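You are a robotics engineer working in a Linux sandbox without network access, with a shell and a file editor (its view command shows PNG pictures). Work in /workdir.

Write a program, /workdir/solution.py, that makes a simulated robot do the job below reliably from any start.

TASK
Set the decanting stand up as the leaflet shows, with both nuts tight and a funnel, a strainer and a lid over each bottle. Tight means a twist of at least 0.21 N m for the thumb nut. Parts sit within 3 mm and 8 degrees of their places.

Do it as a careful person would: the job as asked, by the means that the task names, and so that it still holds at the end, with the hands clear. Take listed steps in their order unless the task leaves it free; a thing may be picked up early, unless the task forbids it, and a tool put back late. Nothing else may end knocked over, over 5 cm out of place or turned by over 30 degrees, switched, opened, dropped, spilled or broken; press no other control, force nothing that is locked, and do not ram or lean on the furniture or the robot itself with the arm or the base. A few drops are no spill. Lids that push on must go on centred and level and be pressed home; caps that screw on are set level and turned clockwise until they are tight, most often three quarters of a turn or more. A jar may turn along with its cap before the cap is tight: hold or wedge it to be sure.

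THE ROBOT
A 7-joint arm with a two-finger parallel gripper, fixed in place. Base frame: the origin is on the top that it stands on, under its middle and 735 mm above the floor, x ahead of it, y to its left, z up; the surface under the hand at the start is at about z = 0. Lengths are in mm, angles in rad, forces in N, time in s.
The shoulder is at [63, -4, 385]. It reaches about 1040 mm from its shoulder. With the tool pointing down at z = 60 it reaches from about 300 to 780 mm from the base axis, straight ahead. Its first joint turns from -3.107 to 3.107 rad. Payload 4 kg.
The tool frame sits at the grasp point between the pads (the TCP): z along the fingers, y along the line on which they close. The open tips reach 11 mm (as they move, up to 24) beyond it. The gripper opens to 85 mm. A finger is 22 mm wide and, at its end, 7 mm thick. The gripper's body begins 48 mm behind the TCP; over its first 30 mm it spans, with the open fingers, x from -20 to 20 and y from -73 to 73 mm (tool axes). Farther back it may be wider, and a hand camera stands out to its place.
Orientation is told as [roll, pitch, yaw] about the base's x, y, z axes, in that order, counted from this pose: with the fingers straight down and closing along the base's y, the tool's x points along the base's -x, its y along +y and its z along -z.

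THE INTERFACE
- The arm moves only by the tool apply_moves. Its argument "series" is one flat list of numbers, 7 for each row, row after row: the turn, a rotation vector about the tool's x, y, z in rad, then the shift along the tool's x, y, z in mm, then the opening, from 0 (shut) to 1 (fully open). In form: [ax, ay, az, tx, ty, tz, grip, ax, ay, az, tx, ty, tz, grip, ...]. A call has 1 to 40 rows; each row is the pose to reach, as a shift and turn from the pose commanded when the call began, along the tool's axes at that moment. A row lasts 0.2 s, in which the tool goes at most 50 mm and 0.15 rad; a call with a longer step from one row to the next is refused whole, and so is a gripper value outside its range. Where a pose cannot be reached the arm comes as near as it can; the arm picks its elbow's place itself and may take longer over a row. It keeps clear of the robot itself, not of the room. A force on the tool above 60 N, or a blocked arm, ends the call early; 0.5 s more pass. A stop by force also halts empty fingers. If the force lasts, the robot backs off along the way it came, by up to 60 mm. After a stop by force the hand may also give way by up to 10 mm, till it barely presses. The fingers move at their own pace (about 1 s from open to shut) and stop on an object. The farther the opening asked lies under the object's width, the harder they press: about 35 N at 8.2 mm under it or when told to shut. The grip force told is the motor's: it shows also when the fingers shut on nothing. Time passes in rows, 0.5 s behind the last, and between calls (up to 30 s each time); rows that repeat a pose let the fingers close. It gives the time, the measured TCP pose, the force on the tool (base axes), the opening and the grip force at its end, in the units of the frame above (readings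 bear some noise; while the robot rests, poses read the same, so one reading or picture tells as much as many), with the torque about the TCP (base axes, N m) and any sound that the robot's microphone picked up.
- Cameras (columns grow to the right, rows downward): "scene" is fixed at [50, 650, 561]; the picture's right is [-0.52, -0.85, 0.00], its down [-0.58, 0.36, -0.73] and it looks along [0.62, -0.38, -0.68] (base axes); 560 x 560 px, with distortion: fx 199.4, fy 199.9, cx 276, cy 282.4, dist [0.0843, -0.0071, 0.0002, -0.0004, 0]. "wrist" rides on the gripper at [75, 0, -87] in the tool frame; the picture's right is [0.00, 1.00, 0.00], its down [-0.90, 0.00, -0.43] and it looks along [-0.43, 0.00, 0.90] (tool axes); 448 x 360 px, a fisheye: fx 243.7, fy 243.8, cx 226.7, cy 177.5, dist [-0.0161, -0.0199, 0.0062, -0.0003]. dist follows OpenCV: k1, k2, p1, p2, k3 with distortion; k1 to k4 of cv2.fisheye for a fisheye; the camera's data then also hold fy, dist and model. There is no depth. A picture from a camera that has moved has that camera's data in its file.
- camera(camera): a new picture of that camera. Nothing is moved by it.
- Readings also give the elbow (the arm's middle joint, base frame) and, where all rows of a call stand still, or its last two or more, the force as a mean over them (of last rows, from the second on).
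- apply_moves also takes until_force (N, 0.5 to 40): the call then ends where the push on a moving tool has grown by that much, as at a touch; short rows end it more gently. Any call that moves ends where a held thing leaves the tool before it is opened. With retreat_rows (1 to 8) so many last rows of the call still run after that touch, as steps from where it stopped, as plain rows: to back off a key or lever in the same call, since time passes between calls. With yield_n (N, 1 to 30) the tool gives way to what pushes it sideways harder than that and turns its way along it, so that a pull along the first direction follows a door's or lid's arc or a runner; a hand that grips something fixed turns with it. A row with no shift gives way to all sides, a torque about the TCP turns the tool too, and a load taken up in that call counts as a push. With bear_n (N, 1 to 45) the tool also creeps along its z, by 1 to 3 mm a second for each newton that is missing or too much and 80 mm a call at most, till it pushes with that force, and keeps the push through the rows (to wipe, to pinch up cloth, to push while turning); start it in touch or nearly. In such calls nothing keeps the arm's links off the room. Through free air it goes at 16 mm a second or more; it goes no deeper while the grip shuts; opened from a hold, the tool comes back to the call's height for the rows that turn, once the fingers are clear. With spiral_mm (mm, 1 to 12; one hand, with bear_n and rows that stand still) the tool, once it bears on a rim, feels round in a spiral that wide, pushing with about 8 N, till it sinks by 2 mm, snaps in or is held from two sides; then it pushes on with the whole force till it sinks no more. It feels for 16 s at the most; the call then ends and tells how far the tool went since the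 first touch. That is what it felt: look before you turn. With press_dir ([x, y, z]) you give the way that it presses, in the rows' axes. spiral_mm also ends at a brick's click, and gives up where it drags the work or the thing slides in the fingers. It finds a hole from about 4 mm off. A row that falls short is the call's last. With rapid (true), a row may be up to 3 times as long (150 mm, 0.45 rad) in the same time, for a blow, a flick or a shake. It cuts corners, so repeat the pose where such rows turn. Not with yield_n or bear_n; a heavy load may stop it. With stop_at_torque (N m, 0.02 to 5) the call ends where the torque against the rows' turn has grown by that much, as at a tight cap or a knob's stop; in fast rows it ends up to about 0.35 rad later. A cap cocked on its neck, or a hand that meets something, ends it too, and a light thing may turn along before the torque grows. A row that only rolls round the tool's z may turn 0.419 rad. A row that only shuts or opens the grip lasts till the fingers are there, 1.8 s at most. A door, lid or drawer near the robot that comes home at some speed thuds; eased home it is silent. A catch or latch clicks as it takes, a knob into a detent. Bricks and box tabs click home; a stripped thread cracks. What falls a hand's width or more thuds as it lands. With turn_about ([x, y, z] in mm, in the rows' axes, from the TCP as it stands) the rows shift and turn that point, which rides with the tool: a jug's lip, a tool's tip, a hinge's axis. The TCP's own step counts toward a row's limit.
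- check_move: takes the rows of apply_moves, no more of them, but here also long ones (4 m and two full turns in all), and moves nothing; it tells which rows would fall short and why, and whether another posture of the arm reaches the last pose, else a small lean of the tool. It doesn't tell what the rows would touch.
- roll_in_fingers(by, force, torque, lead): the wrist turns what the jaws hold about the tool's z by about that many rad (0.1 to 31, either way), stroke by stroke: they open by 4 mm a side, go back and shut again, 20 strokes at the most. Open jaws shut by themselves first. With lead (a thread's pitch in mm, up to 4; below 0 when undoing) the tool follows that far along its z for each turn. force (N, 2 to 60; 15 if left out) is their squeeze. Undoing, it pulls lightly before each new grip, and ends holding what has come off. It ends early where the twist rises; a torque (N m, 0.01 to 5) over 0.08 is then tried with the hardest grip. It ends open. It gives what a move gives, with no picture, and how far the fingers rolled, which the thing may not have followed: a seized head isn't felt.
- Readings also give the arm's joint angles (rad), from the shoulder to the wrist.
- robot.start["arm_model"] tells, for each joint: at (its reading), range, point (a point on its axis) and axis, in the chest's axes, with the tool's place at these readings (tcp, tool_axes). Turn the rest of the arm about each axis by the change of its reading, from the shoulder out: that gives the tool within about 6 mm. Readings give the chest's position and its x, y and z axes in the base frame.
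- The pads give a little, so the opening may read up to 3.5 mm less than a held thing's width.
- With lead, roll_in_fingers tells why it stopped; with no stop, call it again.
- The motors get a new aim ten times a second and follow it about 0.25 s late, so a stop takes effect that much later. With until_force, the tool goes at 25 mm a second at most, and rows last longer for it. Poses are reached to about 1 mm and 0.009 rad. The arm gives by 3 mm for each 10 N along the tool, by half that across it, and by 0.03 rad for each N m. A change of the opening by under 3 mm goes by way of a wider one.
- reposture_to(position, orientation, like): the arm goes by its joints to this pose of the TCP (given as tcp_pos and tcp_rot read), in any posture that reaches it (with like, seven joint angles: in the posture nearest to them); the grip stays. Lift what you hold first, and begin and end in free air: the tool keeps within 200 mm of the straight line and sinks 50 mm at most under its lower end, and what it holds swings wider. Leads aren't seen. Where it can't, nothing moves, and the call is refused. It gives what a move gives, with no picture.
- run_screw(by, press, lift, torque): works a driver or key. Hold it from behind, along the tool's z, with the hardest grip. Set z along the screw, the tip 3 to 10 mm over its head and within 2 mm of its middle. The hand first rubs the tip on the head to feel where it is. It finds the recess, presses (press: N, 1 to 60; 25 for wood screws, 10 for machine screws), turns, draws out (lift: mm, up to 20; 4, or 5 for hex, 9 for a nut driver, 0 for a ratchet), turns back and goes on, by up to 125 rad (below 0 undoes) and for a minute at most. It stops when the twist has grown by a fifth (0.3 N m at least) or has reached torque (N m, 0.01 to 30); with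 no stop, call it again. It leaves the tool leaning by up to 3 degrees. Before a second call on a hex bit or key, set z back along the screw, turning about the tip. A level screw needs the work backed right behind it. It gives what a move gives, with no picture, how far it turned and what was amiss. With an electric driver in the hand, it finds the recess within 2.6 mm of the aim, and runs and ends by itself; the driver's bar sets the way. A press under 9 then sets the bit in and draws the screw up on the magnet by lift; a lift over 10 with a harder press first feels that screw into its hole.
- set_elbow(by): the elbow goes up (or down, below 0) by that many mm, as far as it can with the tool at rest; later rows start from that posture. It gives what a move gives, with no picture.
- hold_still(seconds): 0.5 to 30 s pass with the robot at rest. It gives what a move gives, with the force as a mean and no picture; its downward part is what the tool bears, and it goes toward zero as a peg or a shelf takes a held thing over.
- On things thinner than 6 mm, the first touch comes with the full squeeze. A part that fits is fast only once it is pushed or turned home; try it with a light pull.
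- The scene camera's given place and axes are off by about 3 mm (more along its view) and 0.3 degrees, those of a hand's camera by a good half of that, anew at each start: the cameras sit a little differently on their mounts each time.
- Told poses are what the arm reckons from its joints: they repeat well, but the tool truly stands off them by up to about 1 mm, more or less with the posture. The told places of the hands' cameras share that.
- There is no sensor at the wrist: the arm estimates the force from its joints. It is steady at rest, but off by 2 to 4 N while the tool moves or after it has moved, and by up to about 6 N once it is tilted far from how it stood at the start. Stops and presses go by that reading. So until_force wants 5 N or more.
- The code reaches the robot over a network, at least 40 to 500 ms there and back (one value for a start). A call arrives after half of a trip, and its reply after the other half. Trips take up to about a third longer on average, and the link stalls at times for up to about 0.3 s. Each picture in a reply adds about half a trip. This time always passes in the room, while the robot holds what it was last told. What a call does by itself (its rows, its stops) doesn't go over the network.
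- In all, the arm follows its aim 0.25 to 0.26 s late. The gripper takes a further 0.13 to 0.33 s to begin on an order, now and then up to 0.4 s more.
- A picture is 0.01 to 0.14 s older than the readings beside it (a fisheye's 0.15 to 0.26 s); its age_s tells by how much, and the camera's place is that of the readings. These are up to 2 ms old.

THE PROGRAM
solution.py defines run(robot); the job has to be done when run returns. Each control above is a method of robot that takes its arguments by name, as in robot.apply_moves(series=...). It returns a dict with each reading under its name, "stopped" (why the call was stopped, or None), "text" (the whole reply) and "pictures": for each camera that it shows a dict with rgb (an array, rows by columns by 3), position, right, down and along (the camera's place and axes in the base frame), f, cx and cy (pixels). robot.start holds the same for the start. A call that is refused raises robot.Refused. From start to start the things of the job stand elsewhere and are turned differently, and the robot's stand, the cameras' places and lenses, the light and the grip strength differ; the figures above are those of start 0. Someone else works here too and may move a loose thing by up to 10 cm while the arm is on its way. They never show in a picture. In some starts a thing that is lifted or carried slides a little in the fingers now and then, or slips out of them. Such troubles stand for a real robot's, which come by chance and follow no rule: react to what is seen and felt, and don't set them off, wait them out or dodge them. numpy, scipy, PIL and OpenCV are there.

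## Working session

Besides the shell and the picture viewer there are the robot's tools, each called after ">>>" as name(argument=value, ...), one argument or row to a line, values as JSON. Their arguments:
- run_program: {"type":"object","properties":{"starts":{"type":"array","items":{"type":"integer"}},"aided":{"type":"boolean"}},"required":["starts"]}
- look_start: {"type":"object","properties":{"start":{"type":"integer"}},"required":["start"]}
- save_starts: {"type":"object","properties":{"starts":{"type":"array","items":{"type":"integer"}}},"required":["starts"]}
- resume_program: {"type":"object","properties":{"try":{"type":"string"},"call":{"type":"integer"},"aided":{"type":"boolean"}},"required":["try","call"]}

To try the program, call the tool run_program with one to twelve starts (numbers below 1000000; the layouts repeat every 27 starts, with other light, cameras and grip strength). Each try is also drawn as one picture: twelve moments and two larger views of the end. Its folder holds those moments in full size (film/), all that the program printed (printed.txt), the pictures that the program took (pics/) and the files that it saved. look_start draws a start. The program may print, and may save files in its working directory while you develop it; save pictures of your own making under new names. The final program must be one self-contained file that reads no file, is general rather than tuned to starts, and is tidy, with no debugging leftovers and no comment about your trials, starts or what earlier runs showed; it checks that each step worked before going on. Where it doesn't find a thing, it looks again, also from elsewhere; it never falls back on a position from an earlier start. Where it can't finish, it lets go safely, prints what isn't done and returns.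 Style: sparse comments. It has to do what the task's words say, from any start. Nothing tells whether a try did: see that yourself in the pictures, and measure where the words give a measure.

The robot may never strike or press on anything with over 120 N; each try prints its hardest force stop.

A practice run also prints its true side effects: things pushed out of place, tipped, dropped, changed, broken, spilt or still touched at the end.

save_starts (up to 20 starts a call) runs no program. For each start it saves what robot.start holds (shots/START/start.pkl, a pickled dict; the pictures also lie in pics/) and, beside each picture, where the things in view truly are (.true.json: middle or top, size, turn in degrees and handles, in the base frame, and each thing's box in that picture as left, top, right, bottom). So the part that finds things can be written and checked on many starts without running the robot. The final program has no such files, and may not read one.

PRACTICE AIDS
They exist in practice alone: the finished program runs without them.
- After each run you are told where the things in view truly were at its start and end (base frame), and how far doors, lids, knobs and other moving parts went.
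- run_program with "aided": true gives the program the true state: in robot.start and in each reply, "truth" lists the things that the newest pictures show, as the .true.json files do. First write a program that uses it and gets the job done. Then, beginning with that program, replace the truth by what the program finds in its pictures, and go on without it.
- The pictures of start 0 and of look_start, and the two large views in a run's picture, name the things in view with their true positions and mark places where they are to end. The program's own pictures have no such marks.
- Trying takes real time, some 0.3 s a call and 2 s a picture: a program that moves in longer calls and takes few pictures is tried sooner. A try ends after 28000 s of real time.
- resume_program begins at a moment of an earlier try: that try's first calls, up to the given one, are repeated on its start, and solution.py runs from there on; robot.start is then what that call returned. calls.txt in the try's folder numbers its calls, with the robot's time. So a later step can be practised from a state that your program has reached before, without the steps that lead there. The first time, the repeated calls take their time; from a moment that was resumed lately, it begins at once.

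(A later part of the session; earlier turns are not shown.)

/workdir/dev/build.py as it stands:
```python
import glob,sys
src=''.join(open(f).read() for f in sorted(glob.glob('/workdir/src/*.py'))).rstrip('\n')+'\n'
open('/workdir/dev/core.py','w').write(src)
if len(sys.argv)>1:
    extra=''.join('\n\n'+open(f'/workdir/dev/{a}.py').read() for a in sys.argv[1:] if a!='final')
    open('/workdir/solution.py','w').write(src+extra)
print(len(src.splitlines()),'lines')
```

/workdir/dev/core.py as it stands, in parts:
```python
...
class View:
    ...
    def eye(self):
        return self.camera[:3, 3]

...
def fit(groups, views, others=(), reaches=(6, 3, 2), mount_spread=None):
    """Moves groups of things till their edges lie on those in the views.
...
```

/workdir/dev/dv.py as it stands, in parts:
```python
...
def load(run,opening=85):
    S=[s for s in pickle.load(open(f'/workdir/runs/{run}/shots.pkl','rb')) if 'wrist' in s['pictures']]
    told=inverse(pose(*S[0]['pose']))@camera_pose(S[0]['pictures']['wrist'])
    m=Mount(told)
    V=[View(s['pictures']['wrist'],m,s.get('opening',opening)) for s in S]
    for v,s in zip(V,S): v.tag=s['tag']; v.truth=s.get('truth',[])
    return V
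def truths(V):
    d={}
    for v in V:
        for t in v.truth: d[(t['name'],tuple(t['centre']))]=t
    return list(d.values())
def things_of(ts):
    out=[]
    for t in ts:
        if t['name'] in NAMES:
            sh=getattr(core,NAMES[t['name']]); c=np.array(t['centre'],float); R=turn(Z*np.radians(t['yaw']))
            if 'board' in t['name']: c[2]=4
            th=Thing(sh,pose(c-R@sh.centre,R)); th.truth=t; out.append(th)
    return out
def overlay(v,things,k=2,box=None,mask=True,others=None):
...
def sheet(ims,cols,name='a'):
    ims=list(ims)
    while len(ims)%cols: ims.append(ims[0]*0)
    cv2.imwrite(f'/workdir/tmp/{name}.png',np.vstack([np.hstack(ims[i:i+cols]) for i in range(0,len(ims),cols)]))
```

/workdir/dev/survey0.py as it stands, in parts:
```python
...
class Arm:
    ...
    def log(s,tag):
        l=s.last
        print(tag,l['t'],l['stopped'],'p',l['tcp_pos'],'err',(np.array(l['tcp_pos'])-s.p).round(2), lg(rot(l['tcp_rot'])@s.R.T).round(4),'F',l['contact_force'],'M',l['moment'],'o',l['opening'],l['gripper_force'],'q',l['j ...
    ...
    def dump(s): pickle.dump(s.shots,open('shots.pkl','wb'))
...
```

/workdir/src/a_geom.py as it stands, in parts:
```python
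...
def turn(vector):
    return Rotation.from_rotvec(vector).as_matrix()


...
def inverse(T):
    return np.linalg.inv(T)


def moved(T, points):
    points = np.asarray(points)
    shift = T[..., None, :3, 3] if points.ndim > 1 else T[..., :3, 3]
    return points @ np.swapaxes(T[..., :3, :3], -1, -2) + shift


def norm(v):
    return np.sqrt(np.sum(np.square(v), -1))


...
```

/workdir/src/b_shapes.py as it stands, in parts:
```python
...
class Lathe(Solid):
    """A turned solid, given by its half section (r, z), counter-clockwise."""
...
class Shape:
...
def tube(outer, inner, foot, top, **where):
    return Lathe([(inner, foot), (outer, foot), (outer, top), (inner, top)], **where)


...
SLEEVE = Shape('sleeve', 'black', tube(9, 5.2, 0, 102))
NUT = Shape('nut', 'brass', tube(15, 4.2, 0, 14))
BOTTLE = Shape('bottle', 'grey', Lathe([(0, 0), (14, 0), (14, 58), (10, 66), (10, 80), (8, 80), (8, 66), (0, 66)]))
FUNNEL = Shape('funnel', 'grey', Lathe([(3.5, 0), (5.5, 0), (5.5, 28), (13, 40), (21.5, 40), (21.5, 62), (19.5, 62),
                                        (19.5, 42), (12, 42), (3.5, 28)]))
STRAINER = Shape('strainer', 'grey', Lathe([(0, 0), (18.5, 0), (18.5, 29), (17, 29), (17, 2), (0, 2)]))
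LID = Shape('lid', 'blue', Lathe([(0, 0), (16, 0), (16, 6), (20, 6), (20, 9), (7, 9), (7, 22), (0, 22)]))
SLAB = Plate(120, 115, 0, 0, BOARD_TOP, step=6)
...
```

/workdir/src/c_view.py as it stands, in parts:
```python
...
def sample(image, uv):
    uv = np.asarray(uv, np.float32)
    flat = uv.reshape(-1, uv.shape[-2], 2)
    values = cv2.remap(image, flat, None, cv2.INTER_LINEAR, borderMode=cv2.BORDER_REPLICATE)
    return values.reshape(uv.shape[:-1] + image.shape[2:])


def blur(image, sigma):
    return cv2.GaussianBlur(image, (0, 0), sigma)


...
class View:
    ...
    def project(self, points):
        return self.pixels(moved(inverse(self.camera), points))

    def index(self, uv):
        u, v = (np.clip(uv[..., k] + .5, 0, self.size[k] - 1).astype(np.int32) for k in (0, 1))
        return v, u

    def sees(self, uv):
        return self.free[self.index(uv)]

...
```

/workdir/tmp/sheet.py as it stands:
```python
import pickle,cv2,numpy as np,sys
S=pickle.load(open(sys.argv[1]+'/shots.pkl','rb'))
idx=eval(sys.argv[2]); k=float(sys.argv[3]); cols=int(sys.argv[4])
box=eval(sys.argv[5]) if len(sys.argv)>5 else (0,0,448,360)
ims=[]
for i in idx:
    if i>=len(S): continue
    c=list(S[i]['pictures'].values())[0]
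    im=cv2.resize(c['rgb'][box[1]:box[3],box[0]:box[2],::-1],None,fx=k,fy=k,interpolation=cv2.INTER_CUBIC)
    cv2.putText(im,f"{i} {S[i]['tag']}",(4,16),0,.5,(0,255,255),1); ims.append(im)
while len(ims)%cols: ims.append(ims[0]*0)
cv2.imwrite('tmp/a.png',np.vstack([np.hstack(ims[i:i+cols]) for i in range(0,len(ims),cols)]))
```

View /workdir/tmp/a.png

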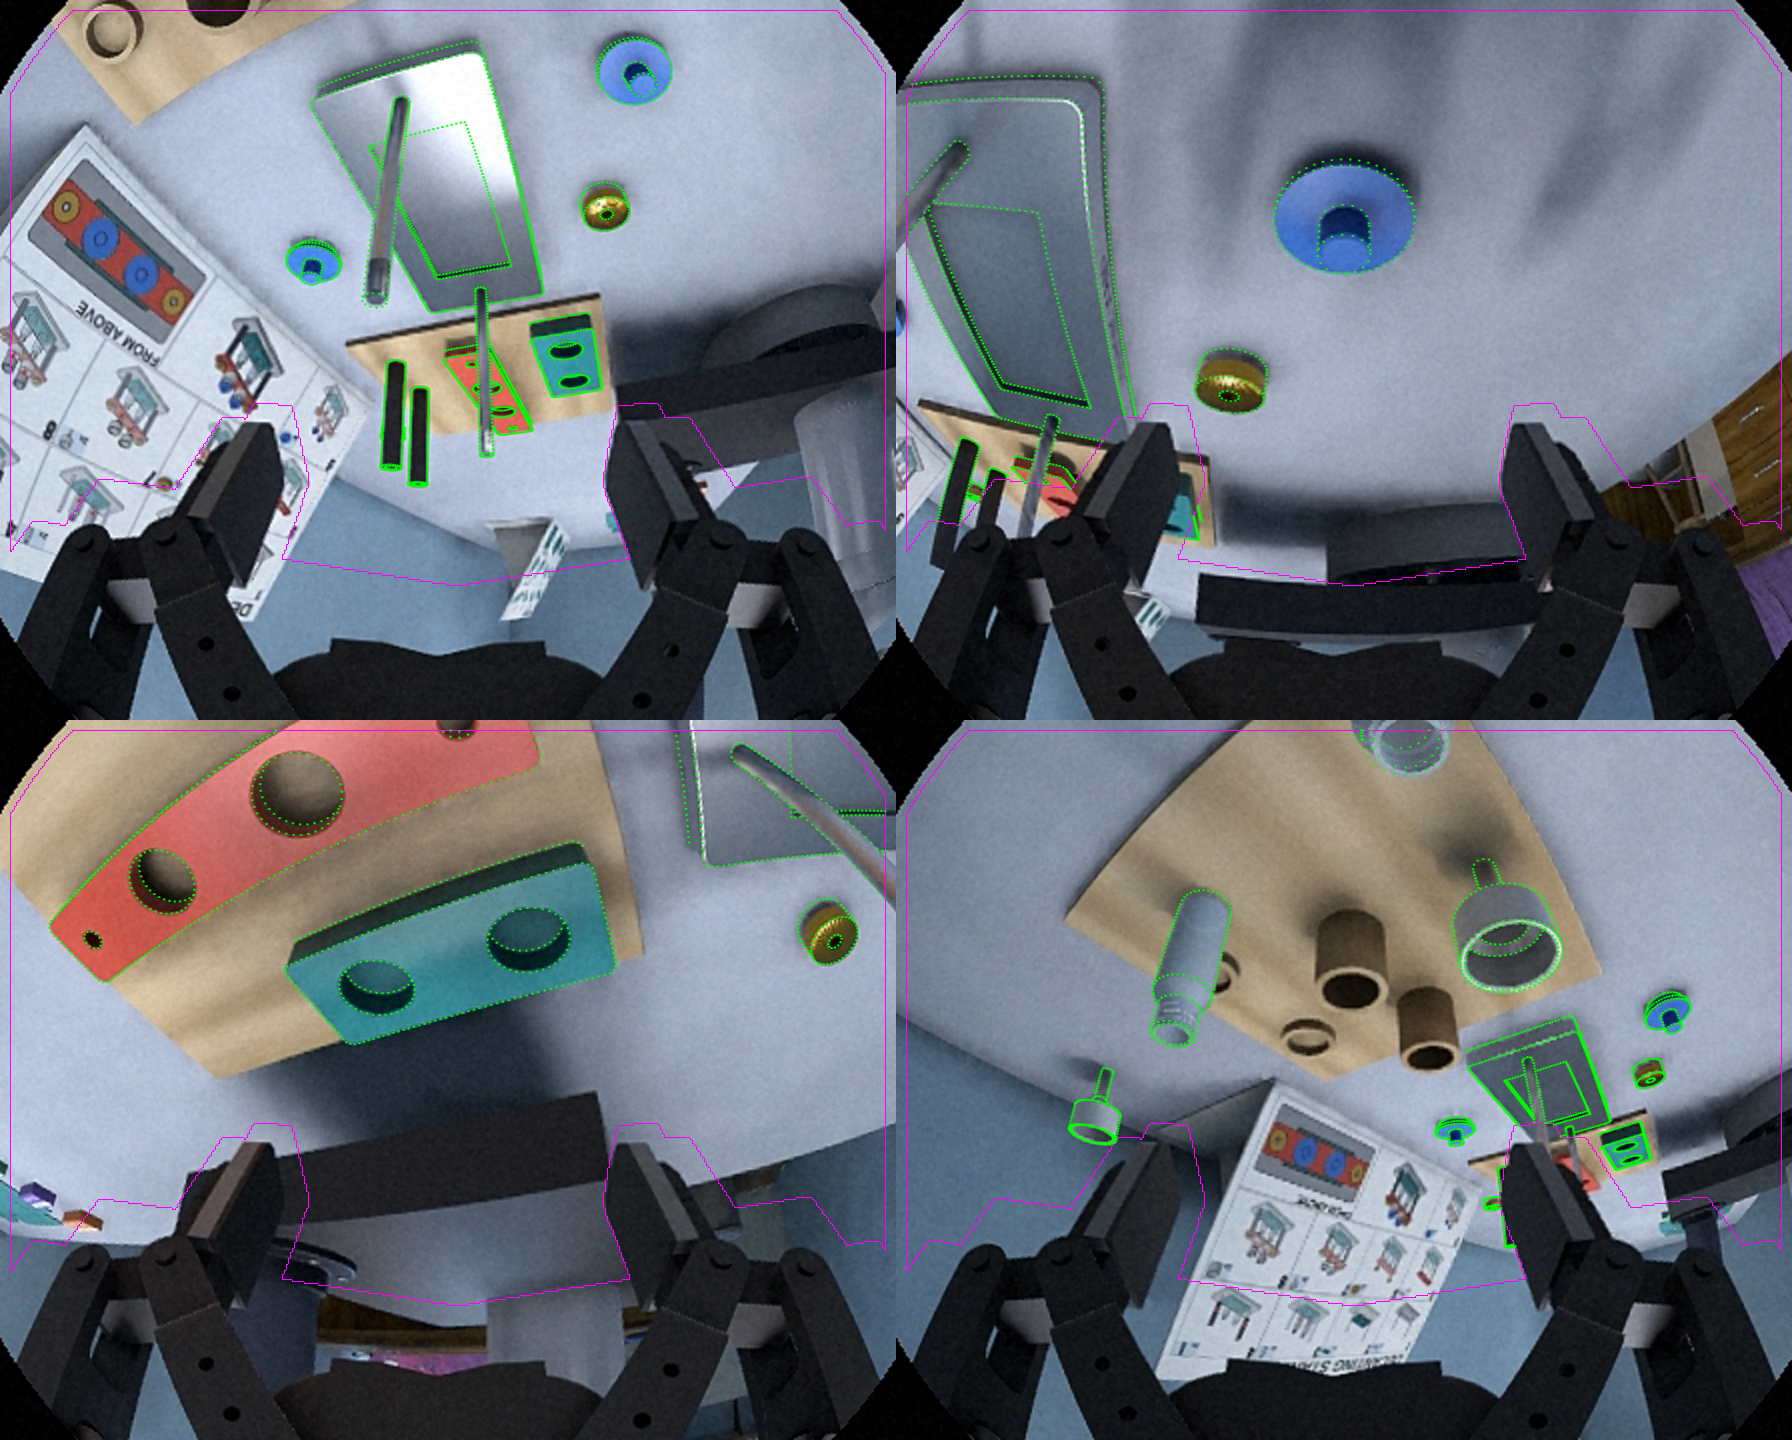

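```bash
cd /workdir && cat > tmp/t2.py <<'E'
import sys; sys.path.insert(0,'/workdir/dev')
from dv import *
V=load('004_start4'); T=things_of(truths(V))
fit([([t],(1,1,.5,.002,.002,.01)) for t in T],V,T,(8,4,2,2),(2,2,2,.004,.004,.004))
pickle.dump((V[0].mount.T,[t.T for t in T]),open('tmp/cal4.pkl','wb'))
def both(v,t,h,k):
    return [overlay(v,[],k,(t.centre,h),False),overlay(v,[t],k,(t.centre,h),False)]
ims=[]
for i,j in ((2,12),(3,12),(4,13),(5,13),(6,5),(7,11)): ims+=both(V[i],T[j],47,5)
sheet(ims,4)
from meas import *
E
cd tmp && sed -i 's/^from meas.*//' t2.py && cd .. && python3 tmp/t2.py
```

```text
(no output)
```

View /workdir/tmp/a.png

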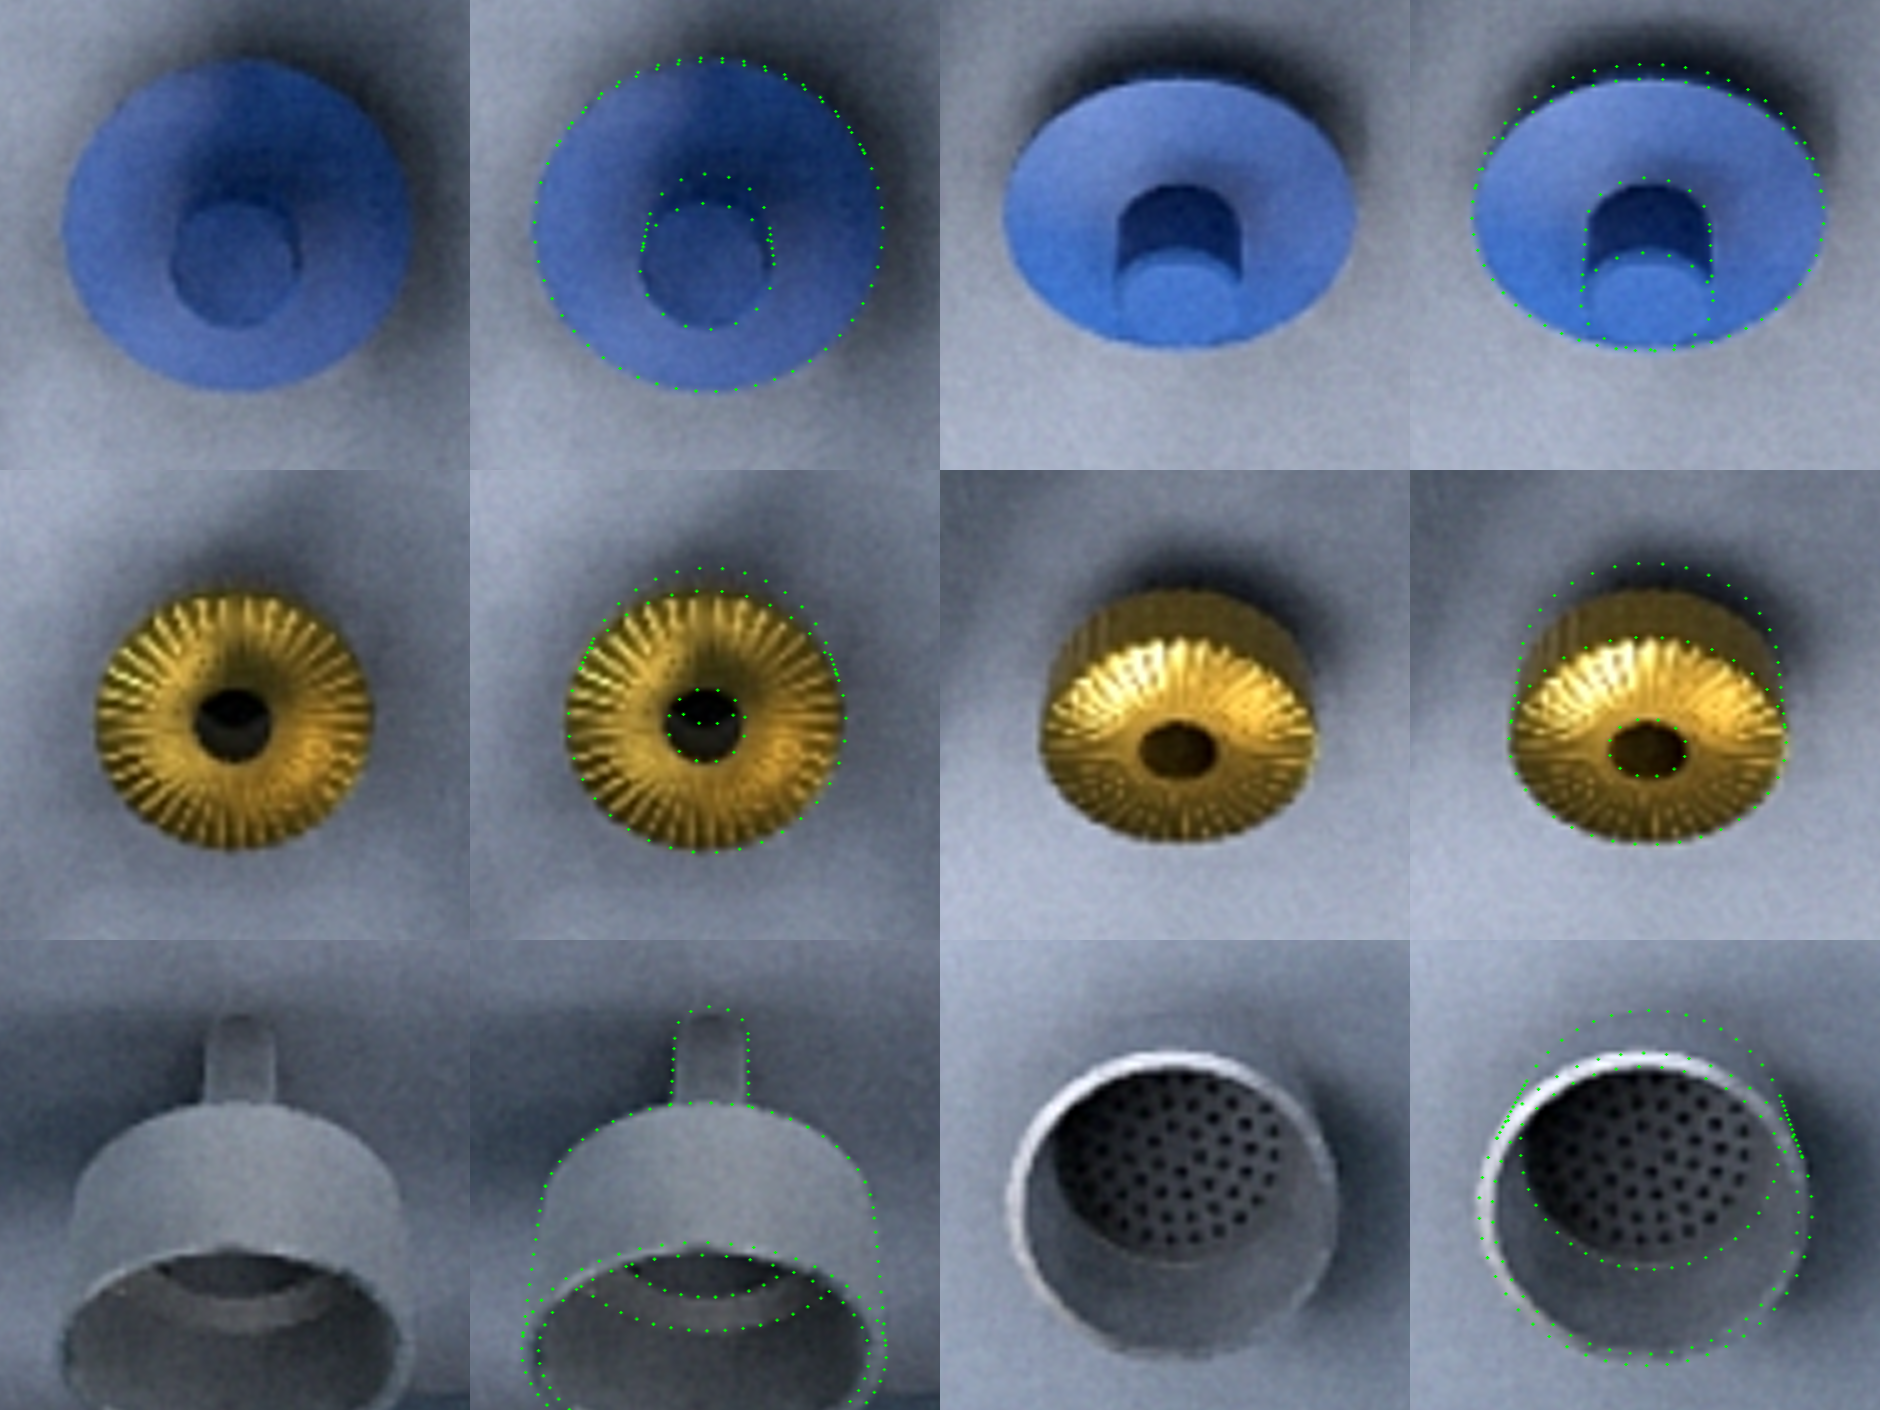

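```bash
cd /workdir && cat > tmp/t3.py <<'E'
import sys; sys.path.insert(0,'/workdir/dev')
from dv import *
from meas import side
V=load('004_start4'); T=things_of(truths(V))
M,Ts=pickle.load(open('tmp/cal4.pkl','rb')); V[0].mount.T=M
for t,a in zip(T,Ts): t.T=a
def both(v,t,h,k,c=None):
    c=t.centre if c is None else c
    return [overlay(v,[],k,(c,h),False),overlay(v,[t],k,(c,h),False)]
ims=[]
ims+=both(V[15],T[9],47,5); ims+=both(V[9],T[9],47,5); ims+=both(V[12],T[3],47,5,T[3].centre+[0,0,40]); ims+=both(V[1],T[0],47,5,moved(T[0].T,[82,0,125]))
W=load('006_start4'); W[0].mount.T=W[0].mount.T@inverse(V[0].mount.told)@M
ims+=both(W[5],T[9],47,5); ims+=both(W[30],T[0],47,5,moved(T[0].T,[-31,0,70]))
sheet(ims,4)
E
cd tmp && sed -i 's/^from meas.*//' t3.py && cd .. && python3 tmp/t3.py; ls runs/003_start2/pics
```

```text
000_scene.json
000_scene.png
000_wrist.json
000_wrist.png
004_wrist.json
004_wrist.png
006_wrist.json
006_wrist.png
008_wrist.json
008_wrist.png
011_wrist.json
011_wrist.png
013_wrist.json
013_wrist.png
015_wrist.json
015_wrist.png
016_scene.json
016_scene.png
```

View /workdir/tmp/a.png

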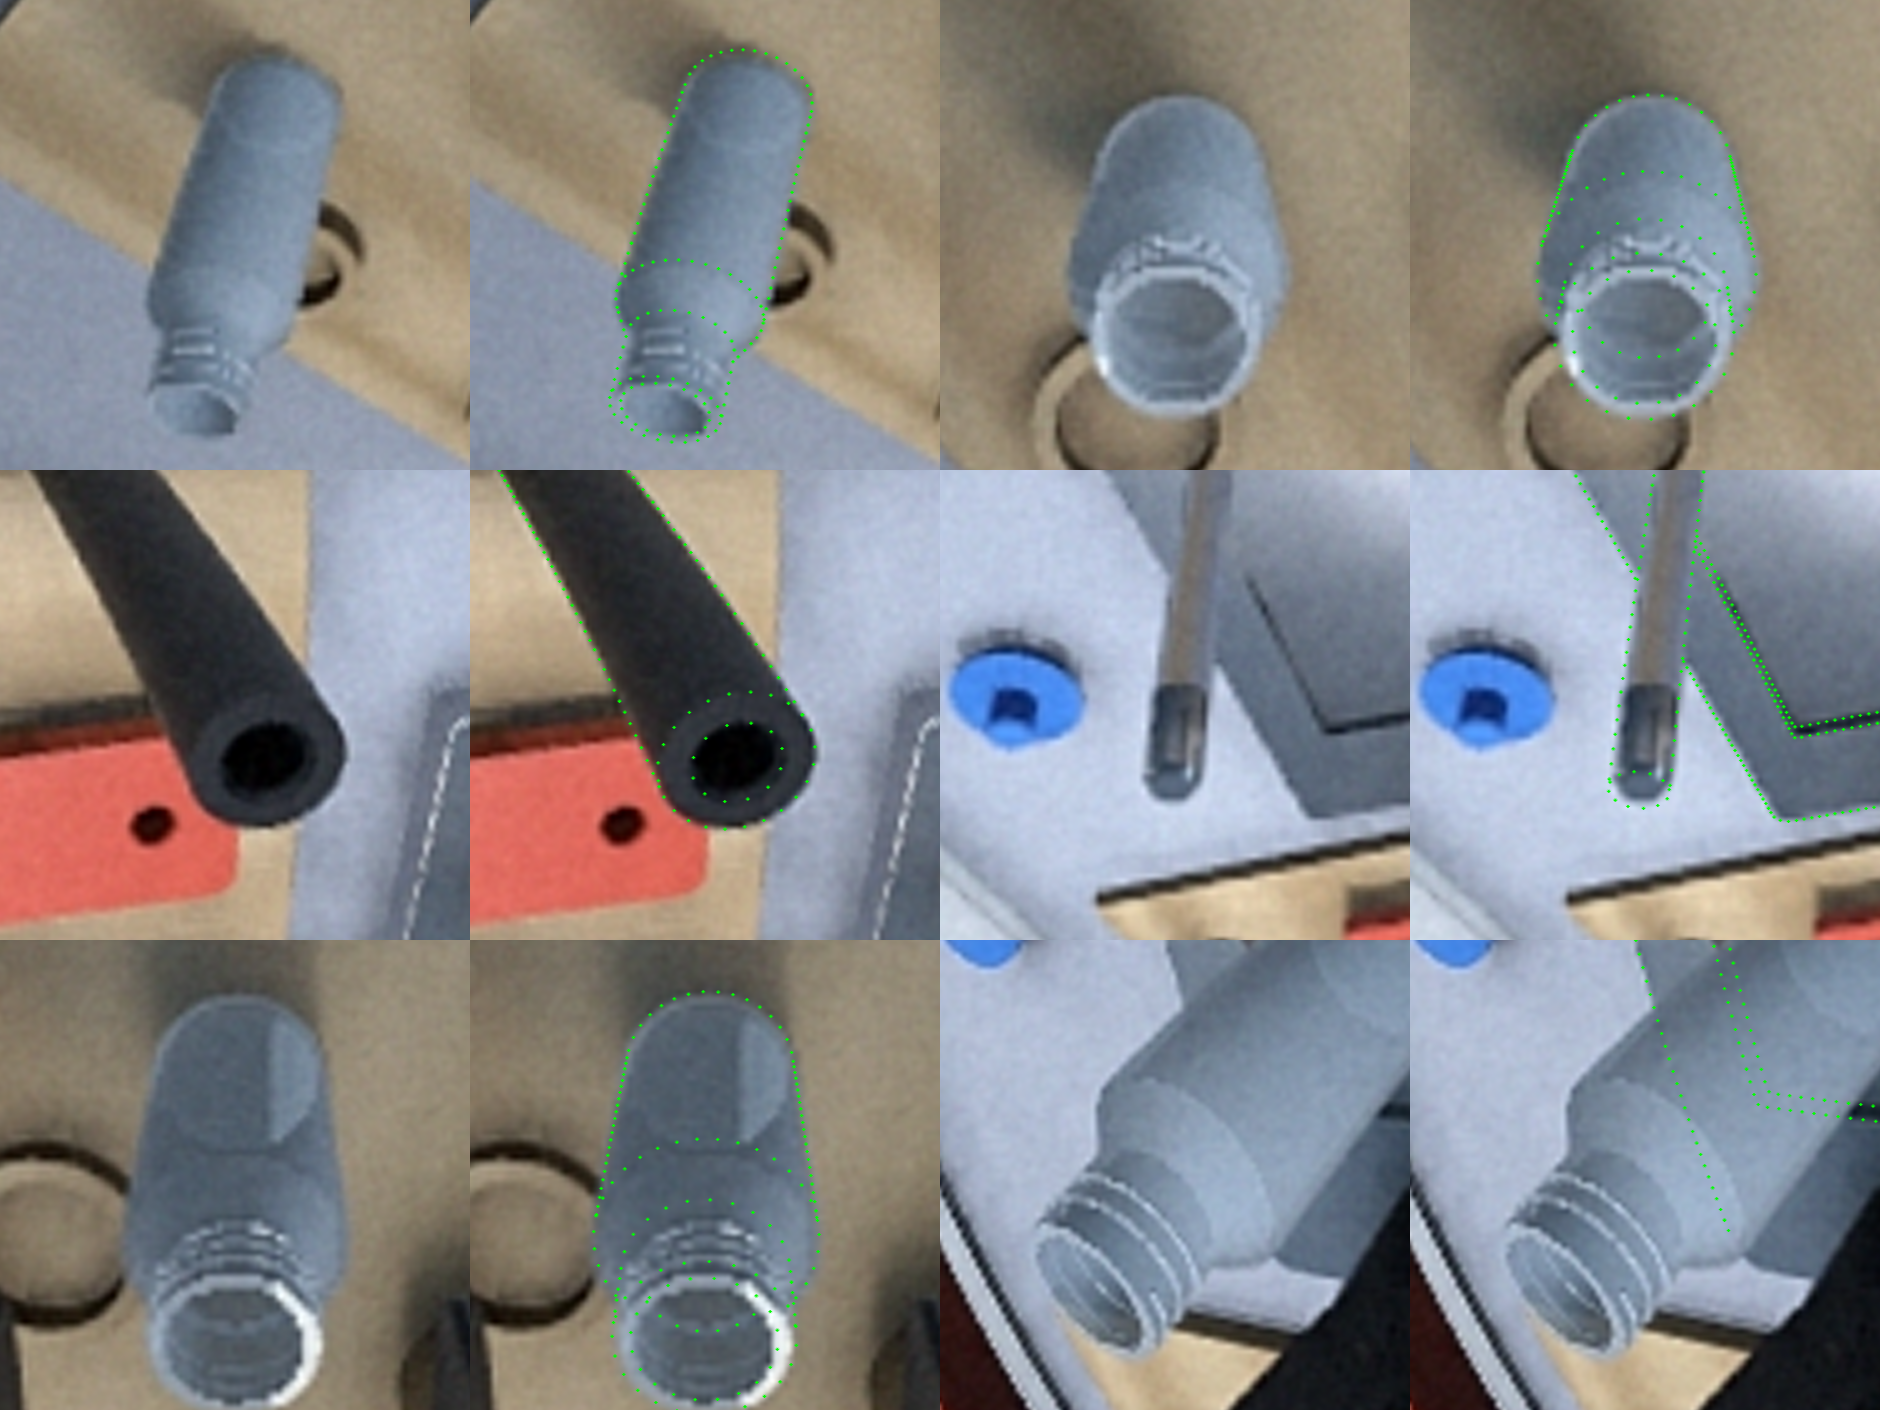

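```bash
cd /workdir && python3 - <<'E'
import re
s=open('src/b_shapes.py').read()
s=s.replace("NUT = Shape('nut', 'brass', tube(15, 4.2, 0, 14))","NUT = Shape('nut', 'brass', Lathe([(4.2, 0), (9, 0), (9, 4), (15, 4), (15, 14), (4.2, 14)]))")
s=s.replace("(14, 58), (10, 66), (10, 80), (8, 80), (8, 66), (0, 66)]","(14, 60), (9, 67), (9, 80), (7.5, 80), (7.5, 2), (0, 2)]")
s=s.replace("(16, 6), (20, 6), (20, 9), (7, 9), (7, 22)","(16, 7), (20, 7), (20, 10), (7, 10), (7, 22)")
open('src/b_shapes.py','w').write(s)
E
python3 dev/build.py; cat > tmp/t4.py <<'E'
import sys,glob; sys.path.insert(0,'/workdir/dev')
from dv import *
runs=sorted(r.split('/')[-1] for r in glob.glob('runs/009*')+glob.glob('runs/010*'))
import collections
for r in runs:
    V=load(r); T=[t for t in things_of(truths(V)) if t.truth['tilt']==0]
    st=collections.defaultdict(list); tb=[]
    for v in V:
        L=np.log(v.smooth+6); c=np.stack([L[...,0]-L[...,1],L[...,2]-L[...,1],L[...,1]],-1)
        ok=v.free&(abs(c[...,0]+.03)<.15)&(abs(c[...,1]-.08)<.2)&(v.smooth[...,1]>70)&(v.smooth.max(2)<240)
        m=np.median(c[ok],0); tb.append(m)
        for t in T:
            if t.shape.name in('base','strainer','funnel'): continue
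            P=t.shape.skin[::7]; P=P[P[:,2]>t.shape.high[2]-(.1 if t.shape.name in('nest','bar','board','nut') else 14)]
            if t.shape.round: P=P[norm(P[:,:2])<t.shape.high[0]*(.8 if t.shape.name!='sleeve' else 1)]
            uv=v.project(moved(t.T,P)); s=v.sees(uv)
            if s.mean()>.9: st[t.shape.name].append(np.median(c[v.index(uv[s])],0)-m)
    tb=np.array(tb)
    print(r,'table',np.median(tb,0),tb.std(0),'grain %.1f'%np.median([v.grain for v in V]))
    print('   ',' '.join(f"{k}{np.median(x,0)}±{np.std(x,0)[:2].max():.2f}" for k,x in sorted(st.items())))
E
python3 tmp/t4.py
```

```text
437 lines
009_start10 table [-0.04  0.09  5.15] [0.01 0.01 0.11] grain 5.0
    bar[ 0.61 -0.18 -0.37]±0.00 bottle[-0.02 -0.01  0.02]±0.02 lid[-0.43  0.43 -0.33]±0.09 nest[-0.44 -0.04 -0.2 ]±0.03 nut[ 0.15 -0.69 -0.43]±0.23 sleeve[ 0.02 -0.01 -1.03]±0.04
009_start13 table [-0.04  0.06  5.04] [0.01 0.01 0.13] grain 6.5
    bar[ 0.64 -0.21 -0.36]±0.06 bottle[-0.02  0.01  0.  ]±0.02 lid[-0.3   0.37 -0.23]±0.14 nest[-0.41 -0.04 -0.25]±0.13 nut[ 0.13 -0.62  0.06]±0.25 sleeve[ 0.02 -0.   -1.02]±0.06
009_start15 table [-0.02  0.09  5.03] [0.01 0.02 0.1 ] grain 5.7
    bar[ 0.62 -0.21 -0.39]±0.07 bottle[-0.02 -0.    0.04]±0.02 lid[-0.38  0.4  -0.24]±0.10 nest[-0.39 -0.04 -0.13]±0.06 nut[ 0.18 -0.81 -0.39]±0.11 sleeve[ 0.01 -0.01 -1.15]±0.04
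009_start5 table [-0.    0.08  5.2 ] [0.01 0.01 0.11] grain 4.8
    bar[ 0.57 -0.17 -0.35]±0.05 bottle[-0.03 -0.   -0.01]±0.01 lid[-0.41  0.4  -0.25]±0.13 nest[-0.47 -0.02 -0.21]±0.09 nut[ 0.17 -0.69 -0.56]±0.09 sleeve[ 0.02  0.02 -1.  ]±0.03
009_start6 table [-0.03  0.05  4.94] [0.01 0.01 0.11] grain 4.0
    bar[ 0.58 -0.18 -0.38]±0.05 bottle[-0.02 -0.01 -0.02]±0.02 lid[-0.45  0.45 -0.49]±0.07 nest[-0.44 -0.03 -0.14]±0.14 nut[ 0.16 -0.61 -0.05]±0.13 sleeve[ 0.02 -0.02 -1.11]±0.04
009_start8 table [0.03 0.01 5.17] [0.01 0.01 0.15] grain 6.7
    bar[ 0.59 -0.2  -0.45]±0.04 bottle[-0.02 -0.01 -0.01]±0.01 lid[-0.44  0.41 -0.31]±0.07 nest[-0.32 -0.03 -0.05]±0.17 nut[ 0.15 -0.75 -0.47]±0.10 sleeve[ 0.04 -0.03 -0.9 ]±0.04
010_start12 table [-0.03  0.06  5.29] [0.01 0.02 0.09] grain 4.5
    bar[ 0.56 -0.2  -0.33]±0.05 bottle[-0.02 -0.    0.03]±0.02 lid[-0.36  0.36 -0.23]±0.11 nest[-0.42 -0.05 -0.23]±0.05 nut[ 0.16 -0.74 -0.38]±0.18 sleeve[ 0.01 -0.02 -1.02]±0.04
010_start14 table [-0.06  0.08  5.1 ] [0.01 0.01 0.11] grain 5.0
    bar[ 0.62 -0.19 -0.35]±0.07 bottle[-0.04  0.   -0.06]±0.01 lid[-0.46  0.45 -0.37]±0.09 nest[-0.43 -0.04 -0.27]±0.04 nut[ 0.19 -0.82 -0.41]±0.03 sleeve[ 0.03 -0.01 -1.02]±0.03
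010_start17 table [-0.06  0.07  5.21] [0.01 0.02 0.12] grain 4.8
    bar[ 0.64 -0.21 -0.36]±0.06 bottle[-0.03  0.   -0.03]±0.01 lid[-0.4   0.41 -0.36]±0.14 nut[ 0.16 -0.62  0.04]±0.10 sleeve[ 0.01 -0.01 -1.09]±0.03
010_start19 table [0.02 0.05 5.13] [0.01 0.02 0.11] grain 3.8
    bar[ 0.64 -0.22 -0.46]±0.07 bottle[-0.02 -0.    0.01]±0.01 lid[-0.49  0.46 -0.43]±0.06 nest[-0.47 -0.03 -0.04]±0.17 nut[ 0.14 -0.55 -0.17]±0.17 sleeve[ 0.05 -0.06 -1.1 ]±0.05
010_start2 table [-0.07  0.11  5.27] [0.01 0.   0.09] grain 6.7
    bar[ 0.58 -0.17 -0.43]±0.04 bottle[-0.04  0.   -0.08]±0.01 lid[-0.5   0.45 -0.37]±0.11 nest[-0.4  -0.02 -0.1 ]±0.09 nut[ 0.17 -0.72 -0.53]±0.27 sleeve[ 0.02 -0.01 -1.01]±0.04
010_start21 table [ 0.01 -0.02  5.15] [0.01 0.01 0.1 ] grain 6.9
    bar[ 0.55 -0.22 -0.36]±0.07 bottle[-0.02 -0.01 -0.  ]±0.01 lid[-0.37  0.37 -0.17]±0.10 nest[-0.45 -0.04 -0.16]±0.09 nut[ 0.15 -0.65 -0.18]±0.18 sleeve[ 0.04 -0.04 -1.16]±0.05
010_start24 table [-0.03  0.06  5.07] [0.01 0.01 0.12] grain 4.9
    bar[ 0.58 -0.19 -0.41]±0.06 bottle[-0.03 -0.01 -0.02]±0.01 lid[-0.49  0.47 -0.43]±0.09 nest[-0.4  -0.05 -0.2 ]±0.06 nut[ 0.16 -0.55 -0.02]±0.16 sleeve[ 0.03 -0.03 -1.01]±0.04
010_start26 table [-0.02  0.02  5.15] [0.01 0.01 0.09] grain 5.9
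    bar[ 0.61 -0.2  -0.48]±0.02 bottle[-0.03  0.01 -0.01]±0.01 lid[-0.37  0.39 -0.22]±0.11 nest[-0.4  -0.05 -0.22]±0.06 nut[ 0.15 -0.75 -0.39]±0.30 sleeve[ 0.03 -0.02 -1.24]±0.04
010_start7 table [-0.1   0.09  5.1 ] [0.01 0.01 0.11] grain 4.0
    bar[ 0.57 -0.21 -0.36]±0.07 bottle[-0.01 -0.02  0.01]±0.01 lid[-0.39  0.4  -0.37]±0.14 nest[-0.46 -0.05 -0.14]±0.09 nut[ 0.15 -0.59 -0.24]±0.29 sleeve[ 0.   -0.   -1.11]±0.05
010_start9 table [-0.06  0.1   5.17] [0.01 0.01 0.11] grain 5.8
    bar[ 0.61 -0.17 -0.39]±0.06 bottle[-0.02 -0.    0.06]±0.01 lid[-0.42  0.43 -0.36]±0.08 nest[-0.5  -0.01 -0.19]±0.18 nut[ 0.19 -0.77 -0.29]±0.21 sleeve[ 0.01 -0.01 -1.03]±0.03
```

```bash
cd /workdir && cat > tmp/t5.py <<'E'
import sys,glob; sys.path.insert(0,'/workdir/dev')
from dv import *
from scipy.optimize import minimize
def plane(v,o,ex,ey,xs,ys):
    P=o+xs[None,:,None]*ex+ys[:,None,None]*ey; uv=v.project(P); return sample(v.smooth,uv),v.sees(uv)
ims=[]
for r in ('010_start24','010_start7','009_start5'):
    V=load(r); ts=truths(V); T=[t for t in things_of(ts) if t.truth['tilt']==0]
    fit([([t],(.5,.5,.5,.002,.002,.01)) for t in T],V,T,(6,3,2),(2,2,2,.004,.004,.004))
    L=[t for t in ts if 'leaflet' in t['name']]
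    if not L: L=[t for t in json.load(open(f"shots/{r.split('start')[1]}/pics/000_scene.true.json"))['things'] if 'leaflet' in t['name']]
    L=L[0]; print(L, [t for t in ts if 'board' in t['name']])
    def frame(p):
        R=turn(Z*(np.radians(L['yaw'])+p[2]/200)); o=np.array([*L['centre'][:2],0])+R@[0,p[0],0]; a=p[1]/200
        return o,R@X,R@[0,np.cos(a),np.sin(a)]
    def cost(p,s):
        A=[plane(v,*frame(p),np.arange(-200,200,2.),np.arange(10,280,2.)) for v in V]
        G=np.array([blur(a[...,1],s)-blur(a[...,1],8) for a,m in A]); M=np.array([m for a,m in A])
        mu=(G*M).sum(0)/(M.sum(0)+1e-6); return -(((G*M).sum(0)**2-(G*G*M).sum(0))).mean()
    best=min(([y,a*200,0] for y in range(-110,-70,5) for a in np.arange(.85,1.3,.05)),key=lambda p:cost(p,2))
    p=minimize(cost,best,args=(.7,),method='Nelder-Mead',options=dict(xatol=.2,fatol=1,initial_simplex=np.array(best)+np.vstack([np.zeros(3),3*np.eye(3)]))).x
    print(p,np.degrees(p[1]/200))
    A=[plane(v,*frame(p),np.arange(-230,230,.5),np.arange(320,-20,-.5)) for v in V]
    im=(sum(a*m[...,None] for a,m in A)/(sum(m for a,m in A)[...,None]+1e-6)).astype('u1')[...,::-1].copy()
    for x in range(-200,201,50): cv2.putText(im,str(x),((x+230)*2,675),0,.4,(0,0,255)); cv2.line(im,((x+230)*2,660),((x+230)*2,680),(0,0,255))
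    for y in range(0,320,50): cv2.putText(im,str(y),(0,(320-y)*2),0,.4,(0,0,255)); cv2.line(im,(0,(320-y)*2),(30,(320-y)*2),(0,0,255))
    ims.append(im)
sheet(ims,2)
E
python3 tmp/t5.py
```

```text
{'name': 'decanting stand leaflet', 'centre': [244.0, 579.0, 133.0], 'size': [420.0, 193.0, 265.0], 'yaw': 0.0, 'tilt': 0, 'foot_top_z': [0.0, 265.0]} [{'name': 'second decanting stand parts board', 'centre': [545.0, 330.0, 25.0], 'size': [240.0, 230.0, 49.0], 'yaw': 0.0, 'tilt': 0, 'foot_top_z': [0.0, 49.0]}, {'name': 'first decanting stand parts board', 'centre': [49.0, 335.0, 12.0], 'size': [240.0, 230.0, 24.0], 'yaw': 4.0, 'tilt': 0, 'foot_top_z': [0.0, 24.0]}]
[-98.06 210.65  -1.14] 60.34794748490714
{'name': 'decanting stand leaflet', 'centre': [324.0, 581.0, 133.0], 'size': [420.0, 193.0, 265.0], 'yaw': 1.0, 'tilt': 0, 'foot_top_z': [0.0, 265.0]} [{'name': 'first decanting stand parts board', 'centre': [95.0, 338.0, 12.0], 'size': [240.0, 230.0, 24.0], 'yaw': 1.0, 'tilt': 0, 'foot_top_z': [0.0, 24.0]}, {'name': 'second decanting stand parts board', 'centre': [604.0, 337.0, 25.0], 'size': [240.0, 230.0, 49.0], 'yaw': -3.0, 'tilt': 0, 'foot_top_z': [0.0, 49.0]}]
[-97.71 210.71   1.86] 60.36495398552022
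{'name': 'decanting stand leaflet', 'centre': [283.0, 578.0, 133.0], 'size': [420.0, 193.0, 265.0], 'yaw': 1.0, 'tilt': 0, 'foot_top_z': [0.0, 265.0]} [{'name': 'first decanting stand parts board', 'centre': [1.0, 263.0, 12.0], 'size': [240.0, 230.0, 24.0], 'yaw': -11.0, 'tilt': 0, 'foot_top_z': [0.0, 24.0]}, {'name': 'second decanting stand parts board', 'centre': [545.0, 330.0, 25.0], 'size': [240.0, 230.0, 49.0], 'yaw': 0.0, 'tilt': 0, 'foot_top_z': [0.0, 49.0]}]
[-98.28 210.29   1.42] 60.242620753062496
```

View /workdir/tmp/a.png

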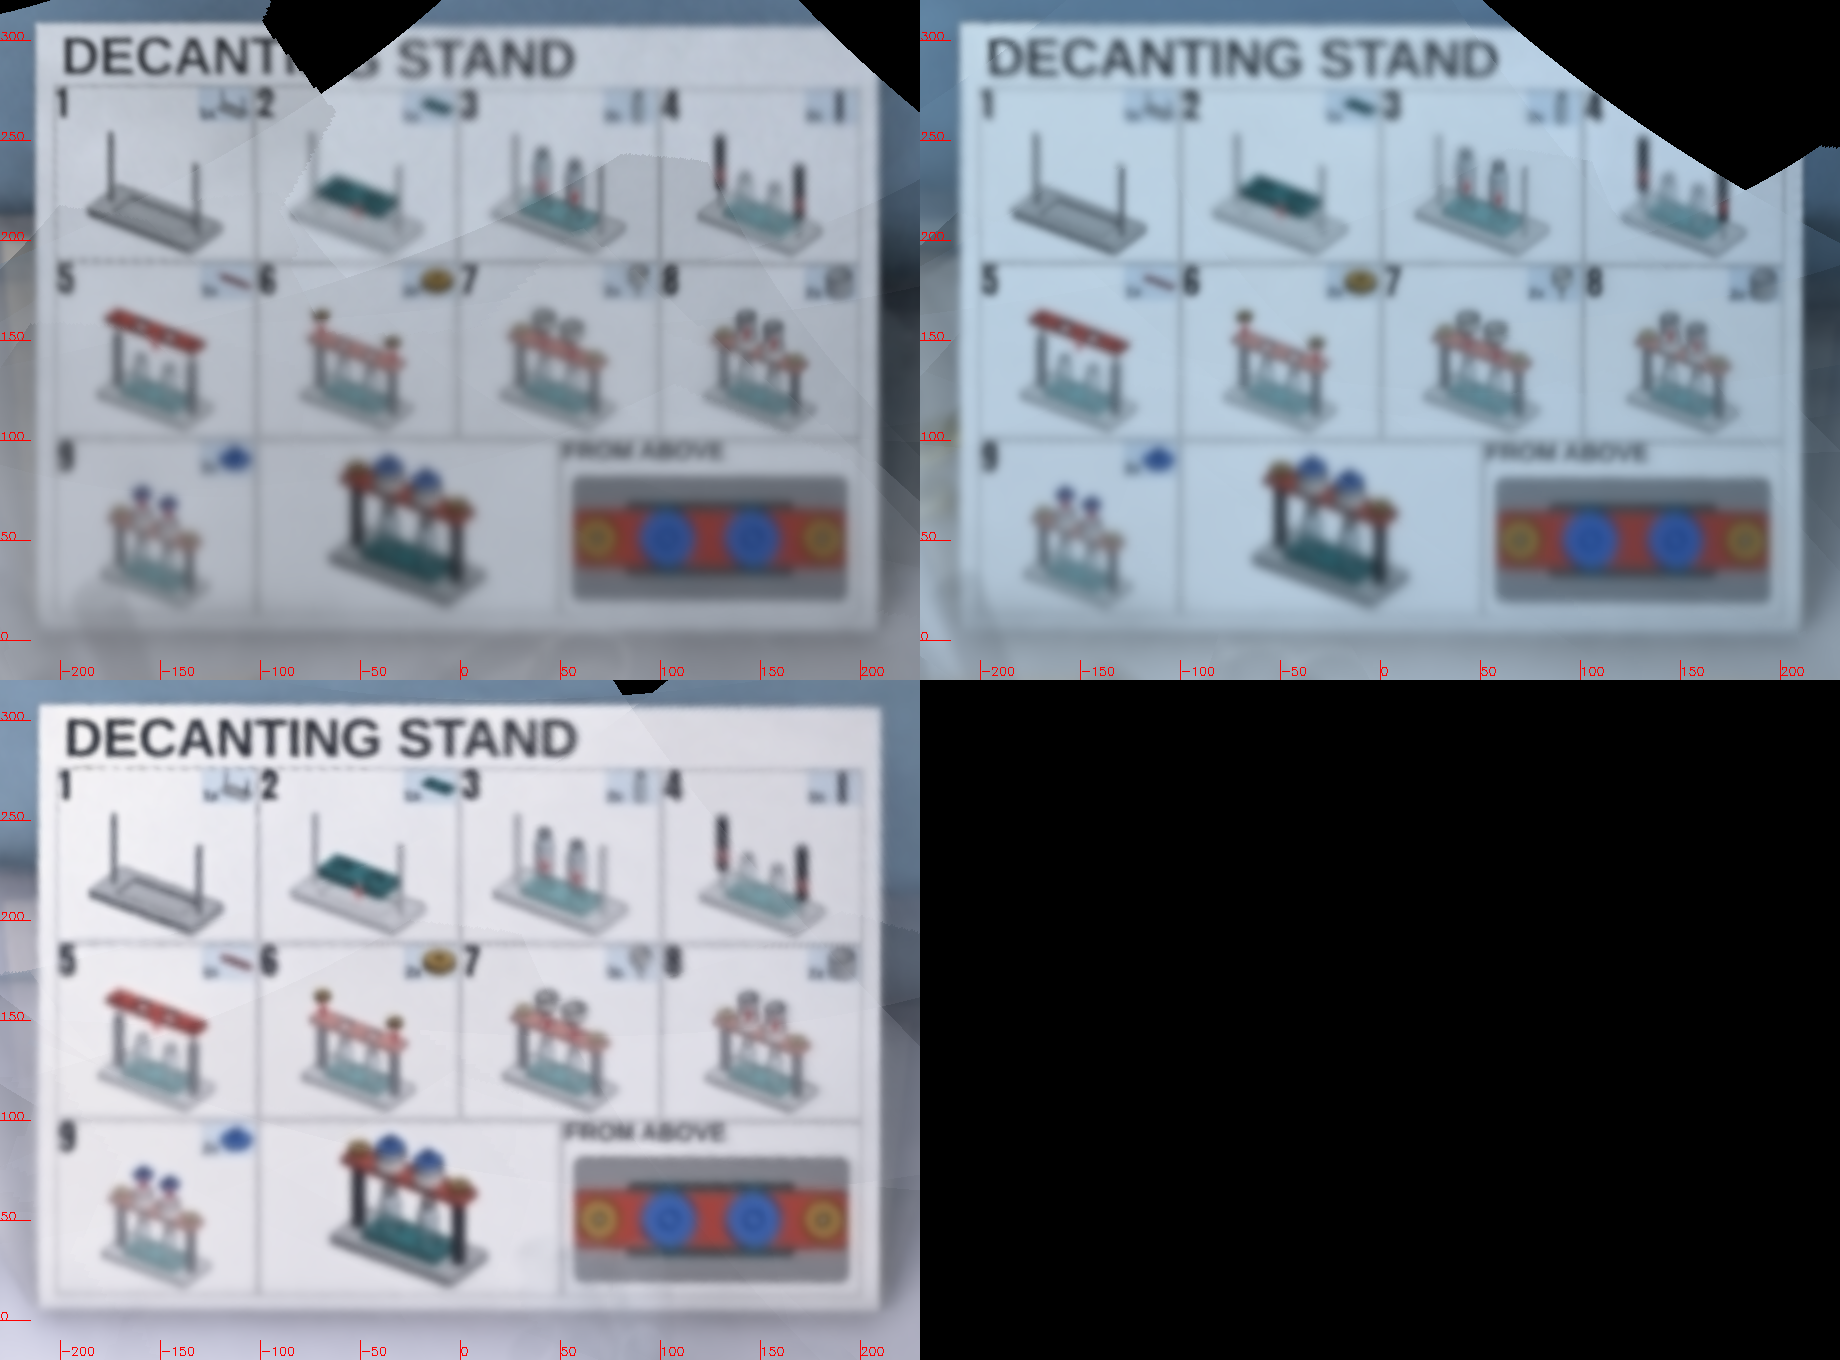

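```bash
cd /workdir && cat > tmp/t6.py <<'E'
import sys,glob; sys.path.insert(0,'/workdir/dev')
from dv import *
def plane(v,o,ex,ey,xs,ys):
    P=o+xs[None,:,None]*ex+ys[:,None,None]*ey; uv=v.project(P); return sample(v.smooth,uv),v.sees(uv)
ims=[]
for r in ('010_start24','010_start7','009_start10','009_start6'):
    V=load(r)
    for i in (0,11,13):
        v=V[min(i,len(V)-1)]
        a,m=plane(v,np.array([0,0,80.]),X,Y,np.arange(-220,220,1.),np.arange(300,-100,-1.))
        im=(255*(a/255)**.6).astype('u1')[...,::-1].copy()
        for x in range(-200,201,50): cv2.line(im,(x+220,0),(x+220,400),(0,0,255) if x==0 else (0,160,0))
        for y in range(-100,301,50): cv2.line(im,(0,300-y),(440,300-y),(0,0,255) if y==0 else (0,160,0))
        cv2.putText(im,str(v.eye.round()),(2,15),0,.5,(255,0,0))
        ims.append(im)
sheet(ims,3)
E
python3 tmp/t6.py; python3 tmp/sheet.py runs/005_start3 '[12,13]' 2 2; cp tmp/a.png tmp/b.png;  python3 tmp/t6.py
```

```text
(no output)
```

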